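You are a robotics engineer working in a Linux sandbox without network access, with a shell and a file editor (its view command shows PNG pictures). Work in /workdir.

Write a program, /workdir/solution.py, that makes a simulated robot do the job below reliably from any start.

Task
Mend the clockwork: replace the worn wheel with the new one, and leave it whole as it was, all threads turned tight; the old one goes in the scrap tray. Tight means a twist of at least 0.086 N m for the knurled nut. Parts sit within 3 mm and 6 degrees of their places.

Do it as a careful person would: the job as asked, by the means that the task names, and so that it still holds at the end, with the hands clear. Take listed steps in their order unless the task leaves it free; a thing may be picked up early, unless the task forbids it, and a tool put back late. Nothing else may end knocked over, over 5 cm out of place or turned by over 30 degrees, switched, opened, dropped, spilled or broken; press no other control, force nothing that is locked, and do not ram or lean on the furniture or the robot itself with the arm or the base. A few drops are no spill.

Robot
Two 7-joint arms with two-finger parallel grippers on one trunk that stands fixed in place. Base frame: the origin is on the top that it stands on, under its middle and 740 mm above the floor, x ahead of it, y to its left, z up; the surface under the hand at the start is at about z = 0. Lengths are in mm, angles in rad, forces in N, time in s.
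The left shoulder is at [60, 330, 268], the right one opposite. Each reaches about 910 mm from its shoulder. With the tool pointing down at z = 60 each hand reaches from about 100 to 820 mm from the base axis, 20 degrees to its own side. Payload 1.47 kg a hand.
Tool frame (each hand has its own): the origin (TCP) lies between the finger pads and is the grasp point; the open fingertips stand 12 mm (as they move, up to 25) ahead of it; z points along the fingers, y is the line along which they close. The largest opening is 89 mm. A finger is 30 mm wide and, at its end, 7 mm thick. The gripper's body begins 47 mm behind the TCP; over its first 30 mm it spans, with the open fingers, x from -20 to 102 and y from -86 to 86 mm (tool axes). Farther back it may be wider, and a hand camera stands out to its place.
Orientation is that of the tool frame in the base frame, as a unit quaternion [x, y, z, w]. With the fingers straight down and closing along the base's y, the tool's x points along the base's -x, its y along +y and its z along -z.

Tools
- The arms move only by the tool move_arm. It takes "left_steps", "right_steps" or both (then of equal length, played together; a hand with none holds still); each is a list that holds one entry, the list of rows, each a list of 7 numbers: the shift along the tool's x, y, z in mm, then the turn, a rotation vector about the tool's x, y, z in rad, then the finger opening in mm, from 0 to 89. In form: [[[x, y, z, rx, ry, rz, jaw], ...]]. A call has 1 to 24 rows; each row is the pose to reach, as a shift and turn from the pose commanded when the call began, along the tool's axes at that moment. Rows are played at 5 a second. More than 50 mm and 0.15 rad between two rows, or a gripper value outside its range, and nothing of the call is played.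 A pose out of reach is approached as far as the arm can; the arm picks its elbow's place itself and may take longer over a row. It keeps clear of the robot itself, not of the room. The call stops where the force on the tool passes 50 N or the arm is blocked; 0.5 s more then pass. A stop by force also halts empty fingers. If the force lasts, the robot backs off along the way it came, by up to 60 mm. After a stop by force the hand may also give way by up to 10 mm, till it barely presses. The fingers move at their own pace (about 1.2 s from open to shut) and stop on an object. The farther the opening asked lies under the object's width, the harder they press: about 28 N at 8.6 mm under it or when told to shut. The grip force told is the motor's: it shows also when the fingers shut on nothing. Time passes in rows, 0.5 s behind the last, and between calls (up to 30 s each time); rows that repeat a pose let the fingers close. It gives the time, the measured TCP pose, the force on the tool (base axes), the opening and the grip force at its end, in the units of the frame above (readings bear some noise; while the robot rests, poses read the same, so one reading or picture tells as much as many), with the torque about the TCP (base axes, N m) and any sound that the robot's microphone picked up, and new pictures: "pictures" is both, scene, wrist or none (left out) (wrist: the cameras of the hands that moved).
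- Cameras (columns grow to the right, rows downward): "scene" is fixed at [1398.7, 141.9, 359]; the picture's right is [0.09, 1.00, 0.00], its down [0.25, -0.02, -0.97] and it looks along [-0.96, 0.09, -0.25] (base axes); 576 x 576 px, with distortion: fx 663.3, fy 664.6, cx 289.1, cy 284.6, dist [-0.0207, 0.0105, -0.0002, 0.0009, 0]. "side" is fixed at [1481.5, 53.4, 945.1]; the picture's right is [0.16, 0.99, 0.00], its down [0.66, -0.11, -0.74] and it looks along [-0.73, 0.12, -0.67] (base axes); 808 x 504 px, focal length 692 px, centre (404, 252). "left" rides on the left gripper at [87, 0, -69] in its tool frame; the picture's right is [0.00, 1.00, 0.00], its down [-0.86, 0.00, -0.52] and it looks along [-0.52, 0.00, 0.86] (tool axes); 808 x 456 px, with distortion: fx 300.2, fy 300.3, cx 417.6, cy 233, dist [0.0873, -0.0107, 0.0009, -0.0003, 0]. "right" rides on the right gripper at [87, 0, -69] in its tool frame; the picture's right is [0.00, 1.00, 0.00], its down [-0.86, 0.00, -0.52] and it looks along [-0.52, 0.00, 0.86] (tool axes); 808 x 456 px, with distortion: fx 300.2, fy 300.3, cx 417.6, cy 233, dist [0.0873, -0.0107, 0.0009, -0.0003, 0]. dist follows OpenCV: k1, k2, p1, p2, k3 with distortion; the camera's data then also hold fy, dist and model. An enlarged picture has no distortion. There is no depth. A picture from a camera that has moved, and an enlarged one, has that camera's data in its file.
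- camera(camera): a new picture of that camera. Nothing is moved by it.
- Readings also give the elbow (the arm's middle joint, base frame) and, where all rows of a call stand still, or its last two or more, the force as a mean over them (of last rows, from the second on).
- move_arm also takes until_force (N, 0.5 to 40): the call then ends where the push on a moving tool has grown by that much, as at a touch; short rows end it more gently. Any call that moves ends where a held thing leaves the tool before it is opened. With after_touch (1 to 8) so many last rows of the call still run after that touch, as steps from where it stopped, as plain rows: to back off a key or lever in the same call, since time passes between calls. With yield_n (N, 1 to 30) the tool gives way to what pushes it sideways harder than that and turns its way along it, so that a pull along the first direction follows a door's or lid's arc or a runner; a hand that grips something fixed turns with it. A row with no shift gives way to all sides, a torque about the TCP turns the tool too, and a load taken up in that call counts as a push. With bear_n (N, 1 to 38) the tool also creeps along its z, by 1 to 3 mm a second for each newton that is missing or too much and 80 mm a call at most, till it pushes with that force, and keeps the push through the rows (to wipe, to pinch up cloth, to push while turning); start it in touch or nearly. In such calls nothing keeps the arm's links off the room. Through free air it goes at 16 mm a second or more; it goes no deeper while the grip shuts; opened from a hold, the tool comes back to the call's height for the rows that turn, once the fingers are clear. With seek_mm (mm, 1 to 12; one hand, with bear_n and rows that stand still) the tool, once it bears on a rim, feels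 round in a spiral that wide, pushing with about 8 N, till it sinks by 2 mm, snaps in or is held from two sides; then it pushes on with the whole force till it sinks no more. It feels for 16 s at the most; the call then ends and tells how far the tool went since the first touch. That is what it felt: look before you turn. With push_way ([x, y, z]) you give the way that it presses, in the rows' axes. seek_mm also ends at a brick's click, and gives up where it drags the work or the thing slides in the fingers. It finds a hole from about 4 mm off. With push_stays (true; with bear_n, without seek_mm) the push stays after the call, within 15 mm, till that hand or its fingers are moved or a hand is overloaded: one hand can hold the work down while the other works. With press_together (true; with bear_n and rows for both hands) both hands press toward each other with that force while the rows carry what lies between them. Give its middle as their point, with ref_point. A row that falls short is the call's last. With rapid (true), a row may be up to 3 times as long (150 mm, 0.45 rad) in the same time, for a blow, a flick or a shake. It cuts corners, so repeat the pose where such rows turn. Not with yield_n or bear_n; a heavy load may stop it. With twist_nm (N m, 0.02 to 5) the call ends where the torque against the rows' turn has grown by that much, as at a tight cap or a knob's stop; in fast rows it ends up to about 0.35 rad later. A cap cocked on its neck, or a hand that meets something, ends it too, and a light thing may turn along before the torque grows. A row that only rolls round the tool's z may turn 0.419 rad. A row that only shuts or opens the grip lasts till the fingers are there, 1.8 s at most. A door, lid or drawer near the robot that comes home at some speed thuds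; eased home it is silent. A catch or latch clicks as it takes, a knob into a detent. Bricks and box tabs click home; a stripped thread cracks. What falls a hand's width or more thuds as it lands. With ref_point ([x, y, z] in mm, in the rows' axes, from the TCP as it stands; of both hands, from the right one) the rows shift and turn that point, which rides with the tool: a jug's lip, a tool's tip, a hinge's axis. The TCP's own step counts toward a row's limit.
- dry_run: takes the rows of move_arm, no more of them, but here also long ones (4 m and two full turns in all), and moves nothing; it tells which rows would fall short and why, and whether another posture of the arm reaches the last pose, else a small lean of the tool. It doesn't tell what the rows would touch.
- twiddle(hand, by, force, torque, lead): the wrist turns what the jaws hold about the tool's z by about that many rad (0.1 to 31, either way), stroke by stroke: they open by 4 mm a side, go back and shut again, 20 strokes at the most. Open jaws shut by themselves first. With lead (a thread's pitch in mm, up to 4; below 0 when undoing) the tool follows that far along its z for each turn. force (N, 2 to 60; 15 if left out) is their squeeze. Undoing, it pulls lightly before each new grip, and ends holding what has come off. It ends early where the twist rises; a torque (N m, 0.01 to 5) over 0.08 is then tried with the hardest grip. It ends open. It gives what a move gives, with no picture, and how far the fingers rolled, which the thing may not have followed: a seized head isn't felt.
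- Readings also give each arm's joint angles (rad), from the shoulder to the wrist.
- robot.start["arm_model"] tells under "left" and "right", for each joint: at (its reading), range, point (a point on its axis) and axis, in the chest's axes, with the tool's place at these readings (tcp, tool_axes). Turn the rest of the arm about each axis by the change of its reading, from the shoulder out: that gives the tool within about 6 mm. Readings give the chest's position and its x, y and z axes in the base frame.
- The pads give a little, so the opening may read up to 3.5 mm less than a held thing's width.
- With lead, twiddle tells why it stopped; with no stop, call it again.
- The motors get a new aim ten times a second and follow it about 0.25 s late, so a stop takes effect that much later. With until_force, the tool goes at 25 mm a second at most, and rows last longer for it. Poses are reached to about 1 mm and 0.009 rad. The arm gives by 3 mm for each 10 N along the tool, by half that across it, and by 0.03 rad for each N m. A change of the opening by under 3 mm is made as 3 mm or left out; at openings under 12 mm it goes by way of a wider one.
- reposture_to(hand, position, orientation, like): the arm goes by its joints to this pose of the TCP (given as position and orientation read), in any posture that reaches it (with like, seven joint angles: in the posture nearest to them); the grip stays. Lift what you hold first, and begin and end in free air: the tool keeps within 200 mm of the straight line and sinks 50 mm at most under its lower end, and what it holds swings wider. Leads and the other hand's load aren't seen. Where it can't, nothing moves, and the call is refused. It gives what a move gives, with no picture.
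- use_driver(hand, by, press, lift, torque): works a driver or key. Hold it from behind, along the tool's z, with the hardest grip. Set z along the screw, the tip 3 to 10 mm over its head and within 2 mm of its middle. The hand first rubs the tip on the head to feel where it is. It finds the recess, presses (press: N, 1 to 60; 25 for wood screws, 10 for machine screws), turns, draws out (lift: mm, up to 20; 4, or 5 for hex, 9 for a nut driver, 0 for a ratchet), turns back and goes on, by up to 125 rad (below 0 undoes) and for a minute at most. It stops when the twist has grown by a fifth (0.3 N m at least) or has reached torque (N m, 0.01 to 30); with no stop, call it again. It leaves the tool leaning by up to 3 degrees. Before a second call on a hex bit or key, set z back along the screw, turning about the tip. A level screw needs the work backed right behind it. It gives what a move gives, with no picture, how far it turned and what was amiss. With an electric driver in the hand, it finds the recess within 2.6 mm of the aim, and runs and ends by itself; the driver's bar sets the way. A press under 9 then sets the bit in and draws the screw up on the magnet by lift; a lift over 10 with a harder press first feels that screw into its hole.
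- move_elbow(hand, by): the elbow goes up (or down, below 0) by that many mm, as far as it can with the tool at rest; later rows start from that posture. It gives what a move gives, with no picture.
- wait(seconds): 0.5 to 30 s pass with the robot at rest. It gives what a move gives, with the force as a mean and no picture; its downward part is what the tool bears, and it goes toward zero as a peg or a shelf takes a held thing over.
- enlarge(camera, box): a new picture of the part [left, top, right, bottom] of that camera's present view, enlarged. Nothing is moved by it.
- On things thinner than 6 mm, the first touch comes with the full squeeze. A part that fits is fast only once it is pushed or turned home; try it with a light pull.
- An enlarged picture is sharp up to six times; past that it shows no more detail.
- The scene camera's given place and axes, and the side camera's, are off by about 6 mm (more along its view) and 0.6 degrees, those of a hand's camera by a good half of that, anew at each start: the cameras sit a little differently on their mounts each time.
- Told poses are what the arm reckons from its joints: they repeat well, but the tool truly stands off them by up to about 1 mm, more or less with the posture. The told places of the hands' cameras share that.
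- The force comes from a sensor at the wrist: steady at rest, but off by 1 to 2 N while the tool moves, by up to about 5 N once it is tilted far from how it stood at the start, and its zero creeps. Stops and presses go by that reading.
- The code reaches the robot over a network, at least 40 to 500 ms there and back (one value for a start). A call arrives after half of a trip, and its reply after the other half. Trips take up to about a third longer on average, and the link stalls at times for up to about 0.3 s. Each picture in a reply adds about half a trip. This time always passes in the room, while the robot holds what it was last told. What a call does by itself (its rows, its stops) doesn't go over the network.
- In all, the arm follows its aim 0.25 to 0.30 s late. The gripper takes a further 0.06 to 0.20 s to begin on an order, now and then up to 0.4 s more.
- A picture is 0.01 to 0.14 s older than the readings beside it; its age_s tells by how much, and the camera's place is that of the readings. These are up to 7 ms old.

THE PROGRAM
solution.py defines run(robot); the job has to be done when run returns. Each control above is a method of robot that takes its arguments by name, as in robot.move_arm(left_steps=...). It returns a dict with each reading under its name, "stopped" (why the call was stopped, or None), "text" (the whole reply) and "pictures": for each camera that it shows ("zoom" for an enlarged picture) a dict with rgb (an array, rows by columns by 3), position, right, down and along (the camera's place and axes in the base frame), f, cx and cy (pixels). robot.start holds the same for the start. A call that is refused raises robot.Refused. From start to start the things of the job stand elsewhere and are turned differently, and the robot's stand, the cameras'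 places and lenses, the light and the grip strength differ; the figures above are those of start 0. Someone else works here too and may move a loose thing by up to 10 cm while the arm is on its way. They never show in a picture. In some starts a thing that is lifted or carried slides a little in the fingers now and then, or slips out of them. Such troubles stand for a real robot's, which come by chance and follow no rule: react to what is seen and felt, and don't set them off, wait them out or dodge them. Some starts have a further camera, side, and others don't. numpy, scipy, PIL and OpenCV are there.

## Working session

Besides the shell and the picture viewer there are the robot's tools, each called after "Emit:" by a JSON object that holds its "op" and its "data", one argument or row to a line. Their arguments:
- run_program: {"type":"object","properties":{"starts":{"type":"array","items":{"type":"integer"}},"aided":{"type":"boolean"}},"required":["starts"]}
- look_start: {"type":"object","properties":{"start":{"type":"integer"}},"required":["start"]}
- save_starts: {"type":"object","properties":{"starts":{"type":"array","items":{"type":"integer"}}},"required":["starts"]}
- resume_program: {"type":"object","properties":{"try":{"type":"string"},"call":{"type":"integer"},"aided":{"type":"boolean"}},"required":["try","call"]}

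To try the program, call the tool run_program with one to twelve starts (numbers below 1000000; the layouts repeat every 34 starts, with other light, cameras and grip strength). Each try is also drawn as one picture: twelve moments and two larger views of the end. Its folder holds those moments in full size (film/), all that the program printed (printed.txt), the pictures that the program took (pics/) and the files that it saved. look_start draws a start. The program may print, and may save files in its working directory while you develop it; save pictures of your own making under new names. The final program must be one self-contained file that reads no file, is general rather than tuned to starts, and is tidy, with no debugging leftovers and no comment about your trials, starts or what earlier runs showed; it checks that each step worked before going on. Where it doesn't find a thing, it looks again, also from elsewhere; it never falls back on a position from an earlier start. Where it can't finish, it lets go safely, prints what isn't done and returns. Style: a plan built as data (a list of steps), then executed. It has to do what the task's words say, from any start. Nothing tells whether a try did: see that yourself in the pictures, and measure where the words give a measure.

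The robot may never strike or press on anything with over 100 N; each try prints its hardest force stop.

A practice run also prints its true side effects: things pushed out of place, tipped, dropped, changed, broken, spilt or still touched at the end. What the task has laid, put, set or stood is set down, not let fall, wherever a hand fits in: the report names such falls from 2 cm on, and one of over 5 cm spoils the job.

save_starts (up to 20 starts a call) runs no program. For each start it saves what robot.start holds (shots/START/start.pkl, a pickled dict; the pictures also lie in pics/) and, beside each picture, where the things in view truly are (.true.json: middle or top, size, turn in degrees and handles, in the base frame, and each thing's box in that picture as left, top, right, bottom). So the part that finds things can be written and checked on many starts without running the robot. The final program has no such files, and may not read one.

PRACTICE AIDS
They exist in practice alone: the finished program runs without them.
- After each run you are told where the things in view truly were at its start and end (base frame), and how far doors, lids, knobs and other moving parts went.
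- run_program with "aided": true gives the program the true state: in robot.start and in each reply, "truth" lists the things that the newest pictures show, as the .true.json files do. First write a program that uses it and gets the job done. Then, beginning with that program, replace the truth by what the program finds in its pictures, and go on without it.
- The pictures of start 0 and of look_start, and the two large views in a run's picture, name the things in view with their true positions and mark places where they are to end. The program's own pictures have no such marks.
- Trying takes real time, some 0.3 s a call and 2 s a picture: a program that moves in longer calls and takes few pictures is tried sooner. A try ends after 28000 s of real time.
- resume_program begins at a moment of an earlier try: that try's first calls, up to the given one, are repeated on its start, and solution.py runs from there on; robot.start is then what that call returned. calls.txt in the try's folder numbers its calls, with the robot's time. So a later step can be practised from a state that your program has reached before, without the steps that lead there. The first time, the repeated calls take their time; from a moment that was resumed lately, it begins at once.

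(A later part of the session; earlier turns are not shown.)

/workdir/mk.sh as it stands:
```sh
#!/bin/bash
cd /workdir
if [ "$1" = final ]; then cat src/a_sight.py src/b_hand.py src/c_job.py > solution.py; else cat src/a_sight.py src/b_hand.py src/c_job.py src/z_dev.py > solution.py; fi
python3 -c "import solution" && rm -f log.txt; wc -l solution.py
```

```bash
cd /workdir && sed -n 1,330p src/c_job.py
```

```text
# --------------------------------------------------------------------- job

CLEAR = 112.0  # what is carried passes above this height
ROOM = 10.5  # the fingers open by this much about a part, and are told to shut by as much under it
STROKE = 170.0  # a turn of the wrist that keeps the camera on the free side
MOST_TILT = 67.0  # of the hand, just over the table
UPRIGHT = 70.0  # a part whose axis rises more steeply stands
OPEN_TABLE = (-350, -110)
TIGHT = 0.1  # N m, with a margin over what is asked
GRIP_TURNS = (0, -90, -45, -135, -180, 45, 90, 135)
MISSES = [(0, 0), (0, 0), (-1.2, 0), (1.2, 0), (0, 1.2), (0, -1.2)]
SURVEY_VIEWS = [(-30, -110), (-130, -140), (50, -140)]
JEWEL_VIEWS = [(-40, -20, 250, -90), (40, -20, 250, 0), (4, 0, 160, 0),
               (4, 0, 160, -90), (4, 0, 160, -180), (4, 0, 250, -180)]


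class Job:
    def __init__(self, robot):
        self.robot, self.hand = robot, Hand(robot, 'left')
        arbor = Pin((24, 0))
        self.parts = {part.name: part for part in (
            Part('near nut', NUT, Pin((-92, 0))), Part('far nut', NUT, Pin((92, 0))),
            Part('bridge', BRIDGE, Pin((0, 0))), Part('escape wheel', ESCAPE, Pin((54, 0))),
            Part('worn wheel', WORN, arbor), Part('new wheel', WHEEL, arbor, 'loose'))}
        self.mount, self.gains = np.zeros(6), np.ones(3)
        self.board = self.clock = self.tray = self.ground = self.hold = None
        self.first_view = View(robot.start['pictures']['left']), self.hand.position, self.hand.axes

    # Looking

    def look(self):
        return View(self.robot.camera(camera='left')['pictures']['left'], self.mount, self.gains)

    def zoom(self, centre, half, yaw=0.0):
        """An enlarged picture of a level rectangle."""
        view, position, axes = self.first_view
        u, v = np.array([[-1, 1, 1, -1], [-1, -1, 1, 1]]) * np.reshape(half, (2, 1))
        corners = (Frame(centre, yaw).at(u, v, centre[2]) - self.hand.position) @ self.hand.axes
        pixels = view.remount(self.mount).pixels(corners @ axes.T + position)
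        size = np.array(view.rgb.shape[1::-1])
        span = size * np.clip((np.ptp(pixels, axis=0) / size).max(), 1 / 6, 1)
        low = np.clip((pixels.min(0) + pixels.max(0) - span) / 2, 0, size - span)
        reply = self.robot.enlarge(camera='left', box=np.r_[low, np.minimum(low + span, size)].tolist())
        return View(reply['pictures']['zoom'], self.mount, self.gains)

    def sight(self, kind, near, reach):
        """The top of an upright part, taken to be level with `near`; None if it isn't there."""
        yaw = bearing(self.hand.axes[:, 0])
        if kind is BRIDGE:
            view = self.zoom(near, (JEWELS[-1] + reach + 5, reach + 5), yaw)
            level = near[2] + JEWEL_TOP - kind.seat
            jewels = find_jewels(view, level_with(near, level), yaw, reach)
            if jewels is None:
                return None
            way, top = np.polyfit(jewels[1], view.on_plane(jewels[0], level), 1)
            return Sighting(level_with(top, near[2]), bearing(way), view.eye)
        view = self.zoom(near, (reach + 8, reach + 8), yaw)
        top, score = find_rings(view, near, kind.rings, reach)
        least = 0.6 if kind is NUT else 0.32 if self.clock.beyond(near, PLINTH) < 0 else 0.42
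        return Sighting(top, yaw, view.eye) if score > least else None

    def sight_rest(self, kind, near, like=None):
        view = self.zoom(near, (50, 45), bearing(self.hand.axes[:, 0]) + 90)
        return Silhouette(view, kind, near, self.ground.level(near), self.hand.fingers()).fit(like)

    def survey(self, views=SURVEY_VIEWS):
        """Look over the whole work from high up."""
        for u, v in views:
            axes = pointing_down(self.clock.yaw - 90)
            self.travel(self.hand.within_reach(self.clock.at(u, v, 340), axes), axes)
            if self.take_in(self.look()):
                return
        raise Trouble('the board and the clockwork are not to be seen')

    def take_in(self, view):
        board = find_board(view)
        clock = board and find_plate(view, board)
        if not clock:
            return False
        known = self.clock
        if not known or apart(clock.origin, known.origin) > 4 or abs(wrap(clock.yaw - known.yaw)) > 2:
            self.clock = clock
        self.board, self.ground = board, Ground(view, board, self.clock)
        self.tray = find_tray(view, board.origin, 280)
        return True

    def track_clock(self):
        """Measure the clockwork's place anew, since it is loose."""
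        for u in (19, 10, 28):
            self.travel(self.clock.at(u, 0, max(self.clear_height(), 150)), pointing_down(self.clock.yaw))
            clock = fit_plate(self.look(), self.clock)
            if clock:
                self.clock = clock
                return
            self.survey()
        raise Trouble("the clockwork's plate is not to be seen")

    def sight_on_pin(self, part):
        """The top of a part that is on its pin, however high; None if it isn't there."""
        self.track_clock()
        seat = self.clock.at(*part.pin.seen, part.kind.seat)
        self.travel(seat + 55 * UP, pointing_down(self.clock.yaw))
        found = self.sight(part.kind, seat, 10)
        if not found or part.pin.held is None:
            return found and found.top
        rise = (seat - found.top)[:2] @ found.slant[:2] / (found.slant[:2] @ found.slant[:2])
        top = found.top + rise * found.slant
        if apart(top, seat) > 2.5 or rise < -3:
            return None
        return top if rise > 2 else found.top

    def pinpoint(self, part):
        """Look at a loose part from two heights, for its exact place. False if it doesn't stand there."""
        kind, top, yaw, sightings = part.kind, part.top, part.yaw, []
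        if kind is not BRIDGE:
            poses = [(top + kind.depth * UP, pointing_down(self.clock.yaw + turn)) for turn in GRIP_TURNS]
            yaw = bearing(poses[self.handiest(part, poses, kind.width + ROOM)][1][:, 0])
        for height, reach in ((115, 22), (55, 8)):
            self.travel(top + height * UP, pointing_down(yaw))
            found = self.sight(kind, top, reach)
            if not found:
                return False
            top, yaw = found.top, found.yaw
            sightings.append(found)
        first, last = sightings
        gap, closing = (last.top - first.top)[:2], (first.slant - last.slant)[:2]
        rise = gap @ closing / (closing @ closing)
        foot = top[2] + rise - kind.height
        level = min((0.0, BOARD_TOP), key=lambda z: abs(foot - z))
        if abs(foot - level) > 4.5 or np.linalg.norm(gap - rise * closing) > 1.5:
            return False
        part.top, part.yaw = top + (level + kind.height - top[2]) * last.slant, yaw
        return True

    def candidates(self, part):
        """The top and yaw of whatever looks like this part, from one viewpoint after another."""
        for view in SURVEY_VIEWS:
            self.survey([view])
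            yield from self.ground.likely_places(part, self.blocks(part))

    def search(self, part):
        """Find a part that isn't where it was thought to be, and have it stand upright."""
        for part.top, part.yaw in self.candidates(part):
            if (part.kind is BRIDGE or self.stand_up(part)) and self.pinpoint(part):
                part.state = 'loose'
                return
        raise Trouble(f'the {part.name} is not to be found')

    def shift_in_hand(self):
        """How far the held part seems to have moved since it was gripped, in the tool's frame."""
        hand, hold = self.hand, self.hold
        self.check_hold()
        top = hand.position + hand.axes @ hold.top
        found = self.sight(hold.part.kind, top, 8)
        return (found.top - top) @ hand.axes if found else np.full(3, np.inf)

    # Moving and gripping

    def clear_height(self):
        """The least height of the TCP at which the hand and its load pass over everything."""
        return CLEAR - (self.hold.outline(pointing_down(0))[:, 2].min() if self.hold else -30)

    def blocks(self, but):
        """The room taken by the clockwork, the leaflet and the loose parts, but for one."""
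        blocks = [Block(self.clock, PLINTH, PLATE_TOP), Block(self.clock, (75, 28), WHEEL.seat),
                  Block(self.clock, (104, 12), NUT.seat)]
        for top in (60, 120, 190, 260):
            middle = self.clock.at(0, LEAFLET_FOOT + (top - 60) / 3 + 100, 0)
            blocks.append(Block(Frame(middle, self.clock.yaw), (310, 100), top))
        return blocks + [Block(Frame(part.top, part.yaw), part.kind.half, part.top[2])
                         for part in self.parts.values()
                         if part is not but and part.state == 'loose' and part.top is not None]

    def handiest(self, part, poses, opening):
        """Which of these poses within reach is the first where the hand is least crowded."""
        blocks = self.blocks(part) + [Block(self.board, BOARD, BOARD_TOP)]
        blocks += [Block(self.tray, TRAY, TRAY_RIM)] if self.tray else []
        shape = hand_shape(opening)
        crowding = [sum(block.covers(position + shape @ axes.T).sum() for block in blocks)
                    for position, axes in poses]
        for index in np.argsort(crowding, kind='stable'):
            if self.hand.posture(*poses[index]) is not None:
                return index
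        raise Trouble(f'the {part.name} is out of reach')

    def travel(self, position, axes):
        """Go to a pose by way of a safe height, without winding up the wrist."""
        hand, step = self.hand, 20 if self.hold else 40
        if apart(position, hand.aim) > 6 or np.abs(axes - hand.aim_axes).max() > 0.1:
            if hand.aim[2] < self.clear_height() - 2:
                hand.move(level_with(hand.aim, self.clear_height()), step=step)
            above = level_with(position, max(position[2], self.clear_height()))
            windings = hand.winding(hand.aim, hand.aim_axes), hand.winding(above, axes)
            if np.ptp(windings) > 120:
                midway = (hand.aim + above) / 2
                hand.move(midway, pointing_down(bearing(midway - hand.shoulder) + np.mean(windings)), step)
            hand.move(above, axes, step)
            hand.keep_elbow_up()
            if position[2] == above[2]:
                return
        hand.move(position, axes, step)

    def check_hold(self):
        if abs(self.hand.width - self.hold.width) > 3:
            raise Dropped(f'the {self.hold.part.name} is not between the fingers')

    def descend(self, part, position):
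        if self.hand.feel(position[2], 4, 4):
            raise Trouble(f'the fingers met something on their way to the {part.name}')

    def shut_on(self, part, width):
        self.hand.set_jaw(width - ROOM)
        if abs(self.hand.width - width) > 3:
            raise Trouble(f'the fingers missed the {part.name}')

    def note_hold(self, part, top):
        """See how an upright part sits between the fingers."""
        hand = self.hand
        found = self.sight(part.kind, top, 8)
        if not found:
            raise Trouble(f'the {part.name} sits badly between the fingers')
        return Hold(part, (found.top - hand.position) @ hand.axes, UP @ hand.axes, hand.width)

    def grip(self, part, top, yaw):
        """Come down about an upright part and shut the fingers on it."""
        position = top + part.kind.depth * UP
        self.travel(position + 30 * UP, pointing_down(yaw))
        self.descend(part, position)
        self.shut_on(part, part.kind.width)
        return self.note_hold(part, top)

    def carry(self, hold):
        self.hold, hold.part.state = hold, 'held'

    def release(self, state=None, room=ROOM):
        """Open the fingers and draw them back."""
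        hand = self.hand
        if hand.jaw < hand.width - 2:
            hand.set_jaw(hand.width + room)
        if self.hold:
            part, self.hold = self.hold.part, None
            part.state, part.yaw = state, bearing(hand.axes[:, 0])
        if hand.aim[2] < self.clear_height():
            hand.move(hand.aim - 35 * hand.aim_axes[:, 2], step=12)

    def take(self, part):
        """Get a part into the hand, from wherever it is."""
        self.hand.jaw = part.kind.width + ROOM
        if part.state in ('seated', 'dropped'):
            top = self.sight_on_pin(part)
            if top is not None:
                part.state = 'seated'
                return self.take_off(part, top)
            if part.pin.held is None:
                raise Trouble(f'the {part.name} is not to be seen in the clockwork')
            part.state = 'dropped'
        if part.state == 'dropped' or not self.pinpoint(part):
            self.search(part)
        self.carry(self.grip(part, part.top, part.yaw))
        self.hand.move(self.hand.aim + 15 * UP, step=5)

    def take_off(self, part, top):
        """Draw or unscrew a part off its pin. The first time, this teaches where the pin is."""
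        hand, kind = self.hand, part.kind
        rest = hand.force
        hold = self.grip(part, top, self.clock.yaw)
        if part.pin.held is None:
            part.pin.seen = self.clock.of(top)[:2]
            part.pin.held = self.clock.of(hand.position + hand.axes @ hold.top)[:2]
        if kind is NUT:
            self.unscrew(part)
            return self.carry(self.note_hold(part, hand.position - kind.depth * UP))
        self.carry(hold)
        if hand.follow_pin(kind.entry + 4 + kind.height + kind.depth, rest):
            hand.follow_pin(kind.seat + kind.depth, rest)
            self.release('seated')
            raise Trouble(f'the {part.name} is stuck on its pin')

    def lower(self, spot, axes):
        """Lower the held part till it rests on this spot."""
        hand, hold = self.hand, self.hold
        outline = hold.outline(axes)
        goal = spot - level_with(outline.mean(0), outline[:, 2].min())
        self.travel(goal + 55 * UP, axes)
        self.check_hold()
        if not hand.feel(goal[2] + 12, 4, 3):
            hand.feel(goal[2] - 5, 1.2, 3)
        early = hand.position[2] - goal[2]
        if early > 12 or early > 3 and np.linalg.norm(self.shift_in_hand()) < early / 2:
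            hand.move(goal + 55 * UP, step=10)
            raise Trouble(f'something is in the way of the {hold.part.name}')
        hold.part.top = level_with(hand.position + axes @ hold.top, spot[2] + hold.part.kind.height)

    def park(self):
        """Set the held part down on the free spot nearest to its pin."""
        part = self.hold.part
        room, pin = np.maximum(part.kind.half + 18, 45), self.clock.at(*part.pin.seen, 0)
        spots = [(spot, turn) for turn in part.kind.turns
                 for spot in self.ground.free_spots(room, turn, self.hand.shoulder)]
        if not spots:
            raise Trouble(f'there is no room for the {part.name}')
        spot, turn = min(spots, key=lambda choice: apart(choice[0], pin))
        self.lower(spot, pointing_down(self.clock.yaw + turn))
        self.release('loose')

    def enter(self, part):
        """Set the held part over the tip of its pin, feeling round for it if need be."""
        hand, hold, kind = self.hand, self.hold, part.kind
        tip = kind.entry + kind.height + kind.depth
        for attempt, miss in enumerate(MISSES):
            pin = self.clock.at(*(part.pin.held + miss), 0)
            axes = pointing_down(self.clock.yaw)
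            self.travel(level_with(pin, tip + 12), axes)
            shift = self.shift_in_hand()
            if np.linalg.norm(shift) > (2.5 if attempt else 1.2):
                raise Trouble(f'the {part.name} has slid between the fingers')
            foot = hold.top + shift - kind.height * hold.up
            for _ in range(2):
                error = level_with(pin - hand.position - hand.axes @ foot, 0)
                hand.nudge(error - 4 * UP, wrap(self.clock.yaw - bearing(hand.axes[:, 0])) / 2)
            rest = hand.force
            met = hand.feel(tip - 7, 0.7 if kind is NUT else 1.2, 3)
            depth = kind.entry - (hand.position + hand.axes @ foot)[2]
            if (1.2 < depth < 4) if kind is NUT else (not met or depth > 4):
                return rest
            hand.move(level_with(hand.aim, tip + 12), step=5)
        raise Trouble(f'the {part.name} does not go over its pin')
```

```bash
cd /workdir && sed -n 330,700p src/c_job.py; cat src/z_dev.py; cat lg.sh l1.sh
```

```text
    def slide_home(self, part, rest):
        hand, kind = self.hand, part.kind
        home = kind.seat - (hand.axes @ self.hold.top)[2]
        if not hand.follow_pin(home + 4, rest):
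            hand.feel(home - 3, 1, 5)
        high = hand.position[2] - home
        if high > 2 and high - np.linalg.norm(self.shift_in_hand()) > 2:
            hand.follow_pin(kind.entry + 4 + kind.height + kind.depth, rest)
            raise Trouble(f'the {part.name} does not go down to its seat')

    # Parts that have tipped over

    def stand_up(self, part):
        """Turn a round part upright, a grip at a time. False if it isn't there."""
        for _ in range(5):
            self.hand.jaw = 2 * (part.kind.radius + ROOM)
            self.travel(level_with(part.top, 150), pointing_down(self.clock.yaw - 90))
            rest = self.sight_rest(part.kind, part.top)
            if not rest:
                return False
            part.top = rest.top
            if rest.rise > UPRIGHT:
                part.top = level_with(rest.waist, self.ground.level(rest.waist) + part.kind.height)
                self.hand.jaw = part.kind.width + ROOM
                return True
            self.grip_waist(part, rest)
            self.set_down_raised()
        return False

    def grip_waist(self, part, rest):
        """Lift a lying part by its widest section. It may roll, so it is watched to the last."""
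        hand, kind = self.hand, part.kind
        waist = np.array([min(kind.radius - 21, 0), 0, 17])
        ways = [pointing_down(rest.heading + turn) for turn in (0, 180)]
        axes = ways[self.handiest(part, [(rest.waist - way @ waist, way) for way in ways], hand.jaw)]
        self.travel(rest.waist - axes @ waist + 50 * UP, axes)
        for height in (35, 0):
            rest = self.sight_rest(kind, rest.waist, rest)
            if not rest or rest.rise > UPRIGHT:
                raise Trouble(f'the {part.name} has moved')
            axes = turn_about(UP, np.clip(wrap(rest.heading - bearing(axes[:, 0]), 180), -15, 15)) @ axes
            position = rest.waist - axes @ waist
            position[2] = max(position[2], self.ground.level(position) + 28)
            hand.play(hand.line(position + height * UP, axes, 15))
            if height:
                self.descend(part, position)
        self.shut_on(part, 2 * kind.radius)
        self.carry(Hold(part, (rest.top - hand.position) @ hand.axes, rest.up @ hand.axes, hand.width))
        hand.move(hand.aim + 15 * UP, step=5)

    def set_down_raised(self):
        """Set a lying part down on the open table, its top raised as far as the hand can tilt.

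        The hand tilts only with its camera's side up. A part that is held the
        other way round is set down as it is, ready for a better grip.
        """
        hand, hold = self.hand, self.hold
        tilt = min(np.degrees(np.arccos(-hold.up[2])), MOST_TILT)
        axes = pointing_down(self.clock.yaw - 180) @ turn_about((0, 1, 0), tilt)
        if hold.up[0] < -0.25:
            axes = pointing_down(self.clock.yaw)
        spots = self.ground.free_spots(np.array([55, 55]), 0, hand.shoulder)
        spots = sorted(spots, key=lambda spot: apart(spot, self.clock.at(*OPEN_TABLE, 0)))[:600:3]
        lift = -hold.outline(axes)[:, 2].min() * UP
        poses = [(spot + lift, axes) for spot in spots]
        spot = spots[self.handiest(hold.part, poses, hand.width + 2 * ROOM)]
        self.travel(level_with(spot, self.clear_height()), pointing_down(bearing(axes[:, 0])))
        self.lower(spot, axes)
        self.release('loose', 2 * ROOM)

    # Threads

    def regrip(self, part, centre, yaw):
        """Let go of a nut, roll the wrist to this yaw and grip it again."""
        hand = self.hand
        wide, axes = part.kind.width + ROOM, pointing_down(yaw)
        rows = [(hand.aim, hand.aim_axes, wide), (centre, hand.aim_axes, wide)]
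        rows += [(centre, rolled, wide) for _, rolled, _ in hand.line(centre, axes, 40, 0.38)]
        hand.play(rows + [(centre, axes, part.kind.width - ROOM)])
        if abs(hand.width - part.kind.width) > 3:
            raise Trouble(f'the {part.name} is not between the fingers')

    def roll(self, angle, rise, **options):
        """Turn the gripped nut. Returns whether the turn was stopped, and a better guess of its axis."""
        hand = self.hand
        centre = hand.aim + rise * UP
        stopped = hand.play(hand.line(centre, turn_about(UP, angle) @ hand.aim_axes, 40, 0.38), **options)
        return bool(stopped), centre + np.clip(0.08 * level_with(hand.force, 0), -0.4, 0.4)

    def unscrew(self, part):
        hand, lead = self.hand, PITCH * STROKE / 360
        centre = hand.aim
        for _ in range(24):
            self.regrip(part, centre, self.clock.yaw - STROKE)
            _, centre = self.roll(STROKE, lead)
            if centre[2] > NUT.seat + NUT.depth + 3.2:
                if not hand.feel(centre[2] + 6, 1, 2):
                    return
                hand.play([(centre, hand.aim_axes, hand.jaw)])
        raise Trouble(f'the {part.name} does not come off')

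    def screw_down(self, part):
        """Turn a nut that sits on its stud till it is tight."""
        hand, lead = self.hand, PITCH * STROKE / 360
        centre, lowest = hand.aim, NUT.seat + NUT.depth - 1
        part.state, self.hold = 'seated', None
        for _ in range(24):
            met, centre = self.roll(-STROKE, -lead if centre[2] > lowest else 0, twist_nm=TIGHT)
            self.regrip(part, centre, self.clock.yaw)
            if met and centre[2] < lowest + 2.5:
                break
        # A stop by twist rocks the wrist back, so the last stroke runs on till the pads slip.
        for _ in range(6):
            _, centre = self.roll(-STROKE, 0)
            twist = hand.twist
            hand.set_jaw(NUT.width + ROOM)
            if twist - hand.twist >= TIGHT:
                return
            self.regrip(part, centre, self.clock.yaw)
        raise Trouble(f'the {part.name} does not get tight')

    # The steps of the plan

    def get_ready(self):
        """Swing the right arm aside, and find the work with the left hand's camera."""
        hand, other = self.hand, Hand(self.robot, 'right')
        arm = other.aim - other.shoulder
        swing = min(-15 - bearing(arm), 0)
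        turns = [turn_about(UP, angle) for angle in np.linspace(0, swing, int(-swing / 3) + 2)[1:]]
        other.play([(other.shoulder + turn @ arm, turn @ other.aim_axes, other.jaw) for turn in turns])
        hand.move(level_with(hand.aim, max(hand.aim[2], 350)))
        green = np.vstack([green_points(View(picture)) for picture in self.robot.start['pictures'].values()])
        guesses = [np.median(green, axis=0)] if len(green) > 1000 else []
        for guess in guesses + [(x, y) for y in (150, -50, 300) for x in (450, 620)]:
            axes = pointing_down(-45)
            hand.reposture(hand.within_reach(level_with(guess, 340), axes), axes)
            view = self.look()
            if find_board(view):
                self.gains = self.gains * board_gains(view)
                if self.take_in(View(view.picture, self.mount, self.gains)):
                    return
        raise Trouble('the clockwork is not to be found')

    def calibrate(self):
        """Learn how the camera truly sits on the hand."""
        sightings = []
        for u, v, z, turn in JEWEL_VIEWS:
            self.travel(self.clock.at(u, v, z), pointing_down(self.clock.yaw + turn))
            middle = self.clock.at(0, 0, JEWEL_TOP)
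            view = self.zoom(middle, (JEWELS[-1] + 20, 20), self.clock.yaw)
            jewels = find_jewels(view, middle, self.clock.yaw, 25)
            if jewels:
                sightings.append((view, *jewels))
        fit = len(sightings) >= 5 and fit_mount(sightings, self.clock)
        if not fit:
            self.survey()
            raise Trouble("the bridge's jewels are not seen well enough")
        self.mount, self.clock = fit

    def find_spare(self, name):
        part = self.parts[name]
        found = next(self.candidates(part), None)
        if not found:
            raise Trouble(f'the {name} is not to be found')
        part.top, part.yaw = found

    def set_aside(self, name):
        part = self.parts[name]
        if part.state != 'loose':
            self.survey()
            self.take(part)
            self.park()

    def is_in_tray(self, part):
        self.survey()
        if not self.tray:
            raise Trouble('the scrap tray is not to be found')
        places = self.ground.likely_places(part, self.blocks(part))
        return any(self.tray.beyond(top, TRAY) < 0 for top, _ in places)

    def scrap(self, name):
        part, hand = self.parts[name], self.hand
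        if self.is_in_tray(part) and part.state != 'seated':
            part.state = 'scrapped'
            return
        middle = self.tray.origin
        self.take(part)
        inward = level_with(hand.shoulder - middle, 0) / apart(hand.shoulder, middle)
        spot = level_with(middle + 10 * inward, self.ground.level(middle) + TRAY_FLOOR)
        for lean in (0, 10, 15, 20, 25, 30):
            axes = turn_about(np.cross(UP, inward), lean) @ pointing_down(self.clock.yaw - 45)
            joints = hand.posture(spot + 20 * UP - 35 * axes[:, 2], axes)
            if joints is not None and joints[1] < 0.85:
                break
        self.travel(level_with(spot - 35 * axes[:, 2], self.clear_height()), axes)
        tray = find_tray(self.look(), middle, 60)
        if not tray or apart(tray.origin, middle) > 15:
            raise Trouble('the scrap tray has moved')
        self.lower(spot, axes)
        self.release('loose')
        if not self.is_in_tray(part):
            raise Trouble(f'the {name} is not in the scrap tray')
        part.state = 'scrapped'

    def put_on(self, name):
        """Set a part over its pin and down on its seat; screw it tight if it is a nut."""
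        part = self.parts[name]
        self.take(part)
        self.track_clock()
        rest = self.enter(part)
        if part.kind is NUT:
            self.screw_down(part)
        else:
            self.slide_home(part, rest)
        self.release('seated')
        top = self.sight_on_pin(part)
        if top is None or top[2] > part.kind.seat + 1:
            raise Trouble(f'the {name} is not down on its seat')

    def withdraw(self):
        self.travel(self.clock.at(-30, -110, 280), pointing_down(self.clock.yaw - 90))

    def recover(self, trouble):
        """Free the hand after a step has gone wrong."""
        if self.hold and not isinstance(trouble, Dropped):
            self.check_hold()
            self.survey()
            self.park()
        else:
            self.release('dropped')


PLAN = [
    ('find the clockwork', Job.get_ready),
    ('calibrate the hand camera', Job.calibrate),
    ('find the new wheel', Job.find_spare, 'new wheel'),
    ('unscrew the near nut', Job.set_aside, 'near nut'),
    ('unscrew the far nut', Job.set_aside, 'far nut'),
    ('lift off the bridge', Job.set_aside, 'bridge'),
    ('lift off the escape wheel', Job.set_aside, 'escape wheel'),
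    ('put the worn wheel in the scrap tray', Job.scrap, 'worn wheel'),
    ('fit the new wheel', Job.put_on, 'new wheel'),
    ('refit the escape wheel', Job.put_on, 'escape wheel'),
    ('refit the bridge', Job.put_on, 'bridge'),
    ('screw the far nut tight', Job.put_on, 'far nut'),
    ('screw the near nut tight', Job.put_on, 'near nut'),
    ('take the hand clear', Job.withdraw),
]
TRIES = 5


def attempt(job, task, action, *arguments):
    """Do a step, freeing the hand and beginning anew after each trouble. True if it got done."""
    trouble = None
    for _ in range(TRIES):
        try:
            if trouble:
                job.recover(trouble)
            action(job, *arguments)
            return True
        except (Trouble, job.robot.Refused) as caught:
            print(f'{task}: {caught}')
            trouble = caught
    return False


def run(robot):
    job = Job(robot)
    for index, step in enumerate(PLAN):
        if not attempt(job, *step):
            print('Not done:', '; '.join(task for task, *_ in PLAN[index:]))
            if job.clock:
                attempt(job, 'let go', Job.recover, None)
                attempt(job, *PLAN[-1])
            return
    print('The clockwork is mended.')


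# ---- dev tail
import sys, io, time, pickle, os
np.set_printoptions(precision=2, suppress=True, linewidth=220, legacy='1.25')
_LOG = open('log.txt', 'w'); _S = {'t': 0, 'n': 0}
def _log(*a):
    print('%4d %6.1f' % (_S['n'], _S['t']), *a, file=_LOG); _LOG.flush()
def _wrap(cls, name, after):
    if not hasattr(cls, name): return
    f = getattr(cls, name)
    def g(self, *a, **k):
        r = f(self, *a, **k)
        try: after(self, r, *a, **k)
        except Exception as e: _log('logfail', name, repr(e))
        return r
    setattr(cls, name, g)
def _rd(h, r, reply):
    _S['t'] = reply['clock']; h.reply = reply
    snd = [l for l in reply.get('text', '').split('\n') if any(w in l.lower() for w in ('sound', 'heard', 'thud', 'crack', 'click'))]
    if snd: _log('SOUND', snd)
_wrap(Hand, 'read', _rd)
def _st(h): return 'p %s e %s F %s Tz %s w %s' % (h.position, h.position - h.aim, h.force, h.twist, h.width)
_wrap(Hand, 'feel', lambda h, r, z, s, f: _log('  feel to %.1f' % z, r, _st(h)))
_wrap(Hand, 'nudge', lambda h, r, s, t=0: _log('  nudge', s, round(t, 2), _st(h)))
_wrap(Hand, 'set_jaw', lambda h, r, o: _log('  jaw %.0f' % o, _st(h), 'gf', h.reply['left_finger_force']))
_wrap(Hand, 'move', lambda h, r, *a, **k: (abs(h.joints[2]) > 0.7 or h.joints[1] > 0.85) and _log('  JOINTS', h.joints))
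_wrap(Job, 'roll', lambda j, r, a, *b, **k: _log('  roll', r[0], 'yaw %.0f' % bearing(j.hand.axes[:, 0]), _st(j.hand), 'c', j.clock.of(r[1])))
_wrap(Job, 'track_clock', lambda j, r: _log(' clock', j.clock.origin[:2], round(j.clock.yaw, 2)))
_wrap(Job, 'sight', lambda j, r, k, near, *a: _log('  sight', None if r is None else (j.clock.of(r.top), (r.top - near) @ j.clock.axes, round(r.yaw, 1))))
_wrap(Job, 'shift_in_hand', lambda j, r: _log('  shift', j.hold.part.name, r))
_wrap(Job, 'note_hold', lambda j, r, p, t: _log('  hold', p.name, r.top, 'tilt', np.degrees(r.up[:2])))
_wrap(Job, 'take_off', lambda j, r, p, t: _log(' PIN', p.name, p.pin.seen, p.pin.held))
_wrap(Job, 'sight_on_pin', lambda j, r, p: _log(' onpin', p.name, None if r is None else (j.clock.of(r), j.clock.of(r)[:2] - p.pin.seen)))
_wrap(Job, 'pinpoint', lambda j, r, p: _log(' pinpoint', p.name, r, p.top))
_wrap(Job, 'enter', lambda j, r, p: _log(' ENTERED', p.name, _st(j.hand)))
_wrap(Job, 'slide_home', lambda j, r, p, rest: _log(' HOME', p.name, 'off', j.clock.of(j.hand.position + j.hand.axes @ j.hold.top + 0.2 * level_with(j.hand.force - rest, 0)) - [*p.pin.held, p.kind.seat]))
_wrap(Job, 'lower', lambda j, r, spot, *a: _log(' lower', j.hold.part.name, j.clock.of(spot), _st(j.hand)))
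_wrap(Job, 'sight_rest', lambda j, r, k, near, like=None: _log('  rest', r and (j.clock.of(r.waist), round(r.heading - j.clock.yaw), round(r.rise))))
_wrap(Job, 'handiest', lambda j, r, p, poses, o: _log('  handiest', r, 'of', len(poses), j.clock.of(poses[r][0])))
_wrap(Job, 'is_in_tray', lambda j, r, p: _log(' in tray', r))
_wrap(Job, 'grip_waist', lambda j, r, p, rest: _log(' WAIST', j.hold.top, j.hold.up, j.hold.width))
_wrap(Job, 'set_down_raised', lambda j, r: _log(' RAISED', j.hand.joints))
_wrap(Ground, 'likely_places', lambda g, r, p, o: _log('  places', p.name, [g.clock.of(t)[:2] for t, _ in r]))
def _keep(f):
    def g(h):
        q, p = h.joints, h.position; f(h)
        if q is not h.joints: _log('  ELBOW', q, h.joints, h.position - p, h.reply['text'][:0])
    return g
Hand.keep_elbow_up = _keep(Hand.keep_elbow_up)
_fr = find_rings
def find_rings(*a):
    r = _fr(*a); _log('   rings %.2f' % r[1]); return r
_rec = Job.recover
def _recover(j, t):
    _log('TROUBLE', repr(t), _st(j.hand)); return _rec(j, t)
Job.recover = _recover
_KINDS = dict(NUT=NUT, WHEEL=WHEEL, ESCAPE=ESCAPE, BRIDGE=BRIDGE)
def _save(j, tag):
    fr = lambda f: f and (f.origin, f.yaw)
    d = dict(n=_S['n'], mount=j.mount, gains=j.gains, board=fr(j.board), clock=fr(j.clock), tray=fr(j.tray),
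             parts={k: (p.pin.seen, p.pin.held, p.state, p.top, p.yaw) for k, p in j.parts.items()},
             aim=(j.hand.aim, j.hand.aim_axes, j.hand.jaw),
             first=({k: (v if k != 'rgb' else v.shape) for k, v in j.first_view[0].picture.items()}, j.first_view[1], j.first_view[2]))
    pickle.dump(d, open('state_%s.pkl' % tag, 'wb'))
def _load(robot, d, aim=True):
    pic = dict(d['first'][0]); pic['rgb'] = np.zeros(pic['rgb'], np.uint8)
    robot.start.setdefault('pictures', {})['left'] = pic
    j = Job(robot); j.first_view = (View(pic), *d['first'][1:])
    j.mount, j.gains = d['mount'], d['gains']
    j.board, j.clock, j.tray = [d[k] and Frame(*d[k]) for k in ('board', 'clock', 'tray')]
    for k, v in d['parts'].items():
        p = j.parts[k]; p.pin.seen, p.pin.held, p.state, p.top, p.yaw = v
    if aim: j.hand.aim, j.hand.aim_axes, j.hand.jaw = d['aim']; _S['n'] = d['n']
    return j
_att = attempt
def attempt(job, *step):
    _log('STEP', step[0])
    r = _att(job, *step)
    if step in PLAN: _save(job, PLAN.index(step) + 1)
    return r
class _Proxy:
    def __init__(s, robot): s._r = robot
    def __getattr__(s, k):
        v = getattr(s._r, k)
        if k in ('start', 'Refused'): return v
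        def g(**kw):
            _S['n'] += 1; r = v(**kw)
            if r.get('stopped') and 'changed by as much' not in r['stopped'] and 'torque grew' not in r['stopped']: _log('STOP', r['stopped'])
            return r
        return g
_run = run
def run(robot):
    _run(_Proxy(robot))
#!/bin/bash
# lg.sh runprefix [pattern]
for d in runs/$1*; do echo "== $d $(tail -1 $d/calls.txt)"; grep -E "${2:-TROUBLE|STOP|SOUND|JOINTS|False \[|inhand}" $d/log.txt | sed 's/array//g; s/np.float64//g; s/  */ /g' | cut -c1-${3:-170}; done
#!/bin/bash
sed 's/array//g; s/np.float64//g; s/  */ /g' /workdir/runs/$1*/log.txt | grep -E "${2:-.}" | cut -c1-${3:-150}
```

```bash
cd /workdir && ./mk.sh
```

```text
1440 solution.py
```

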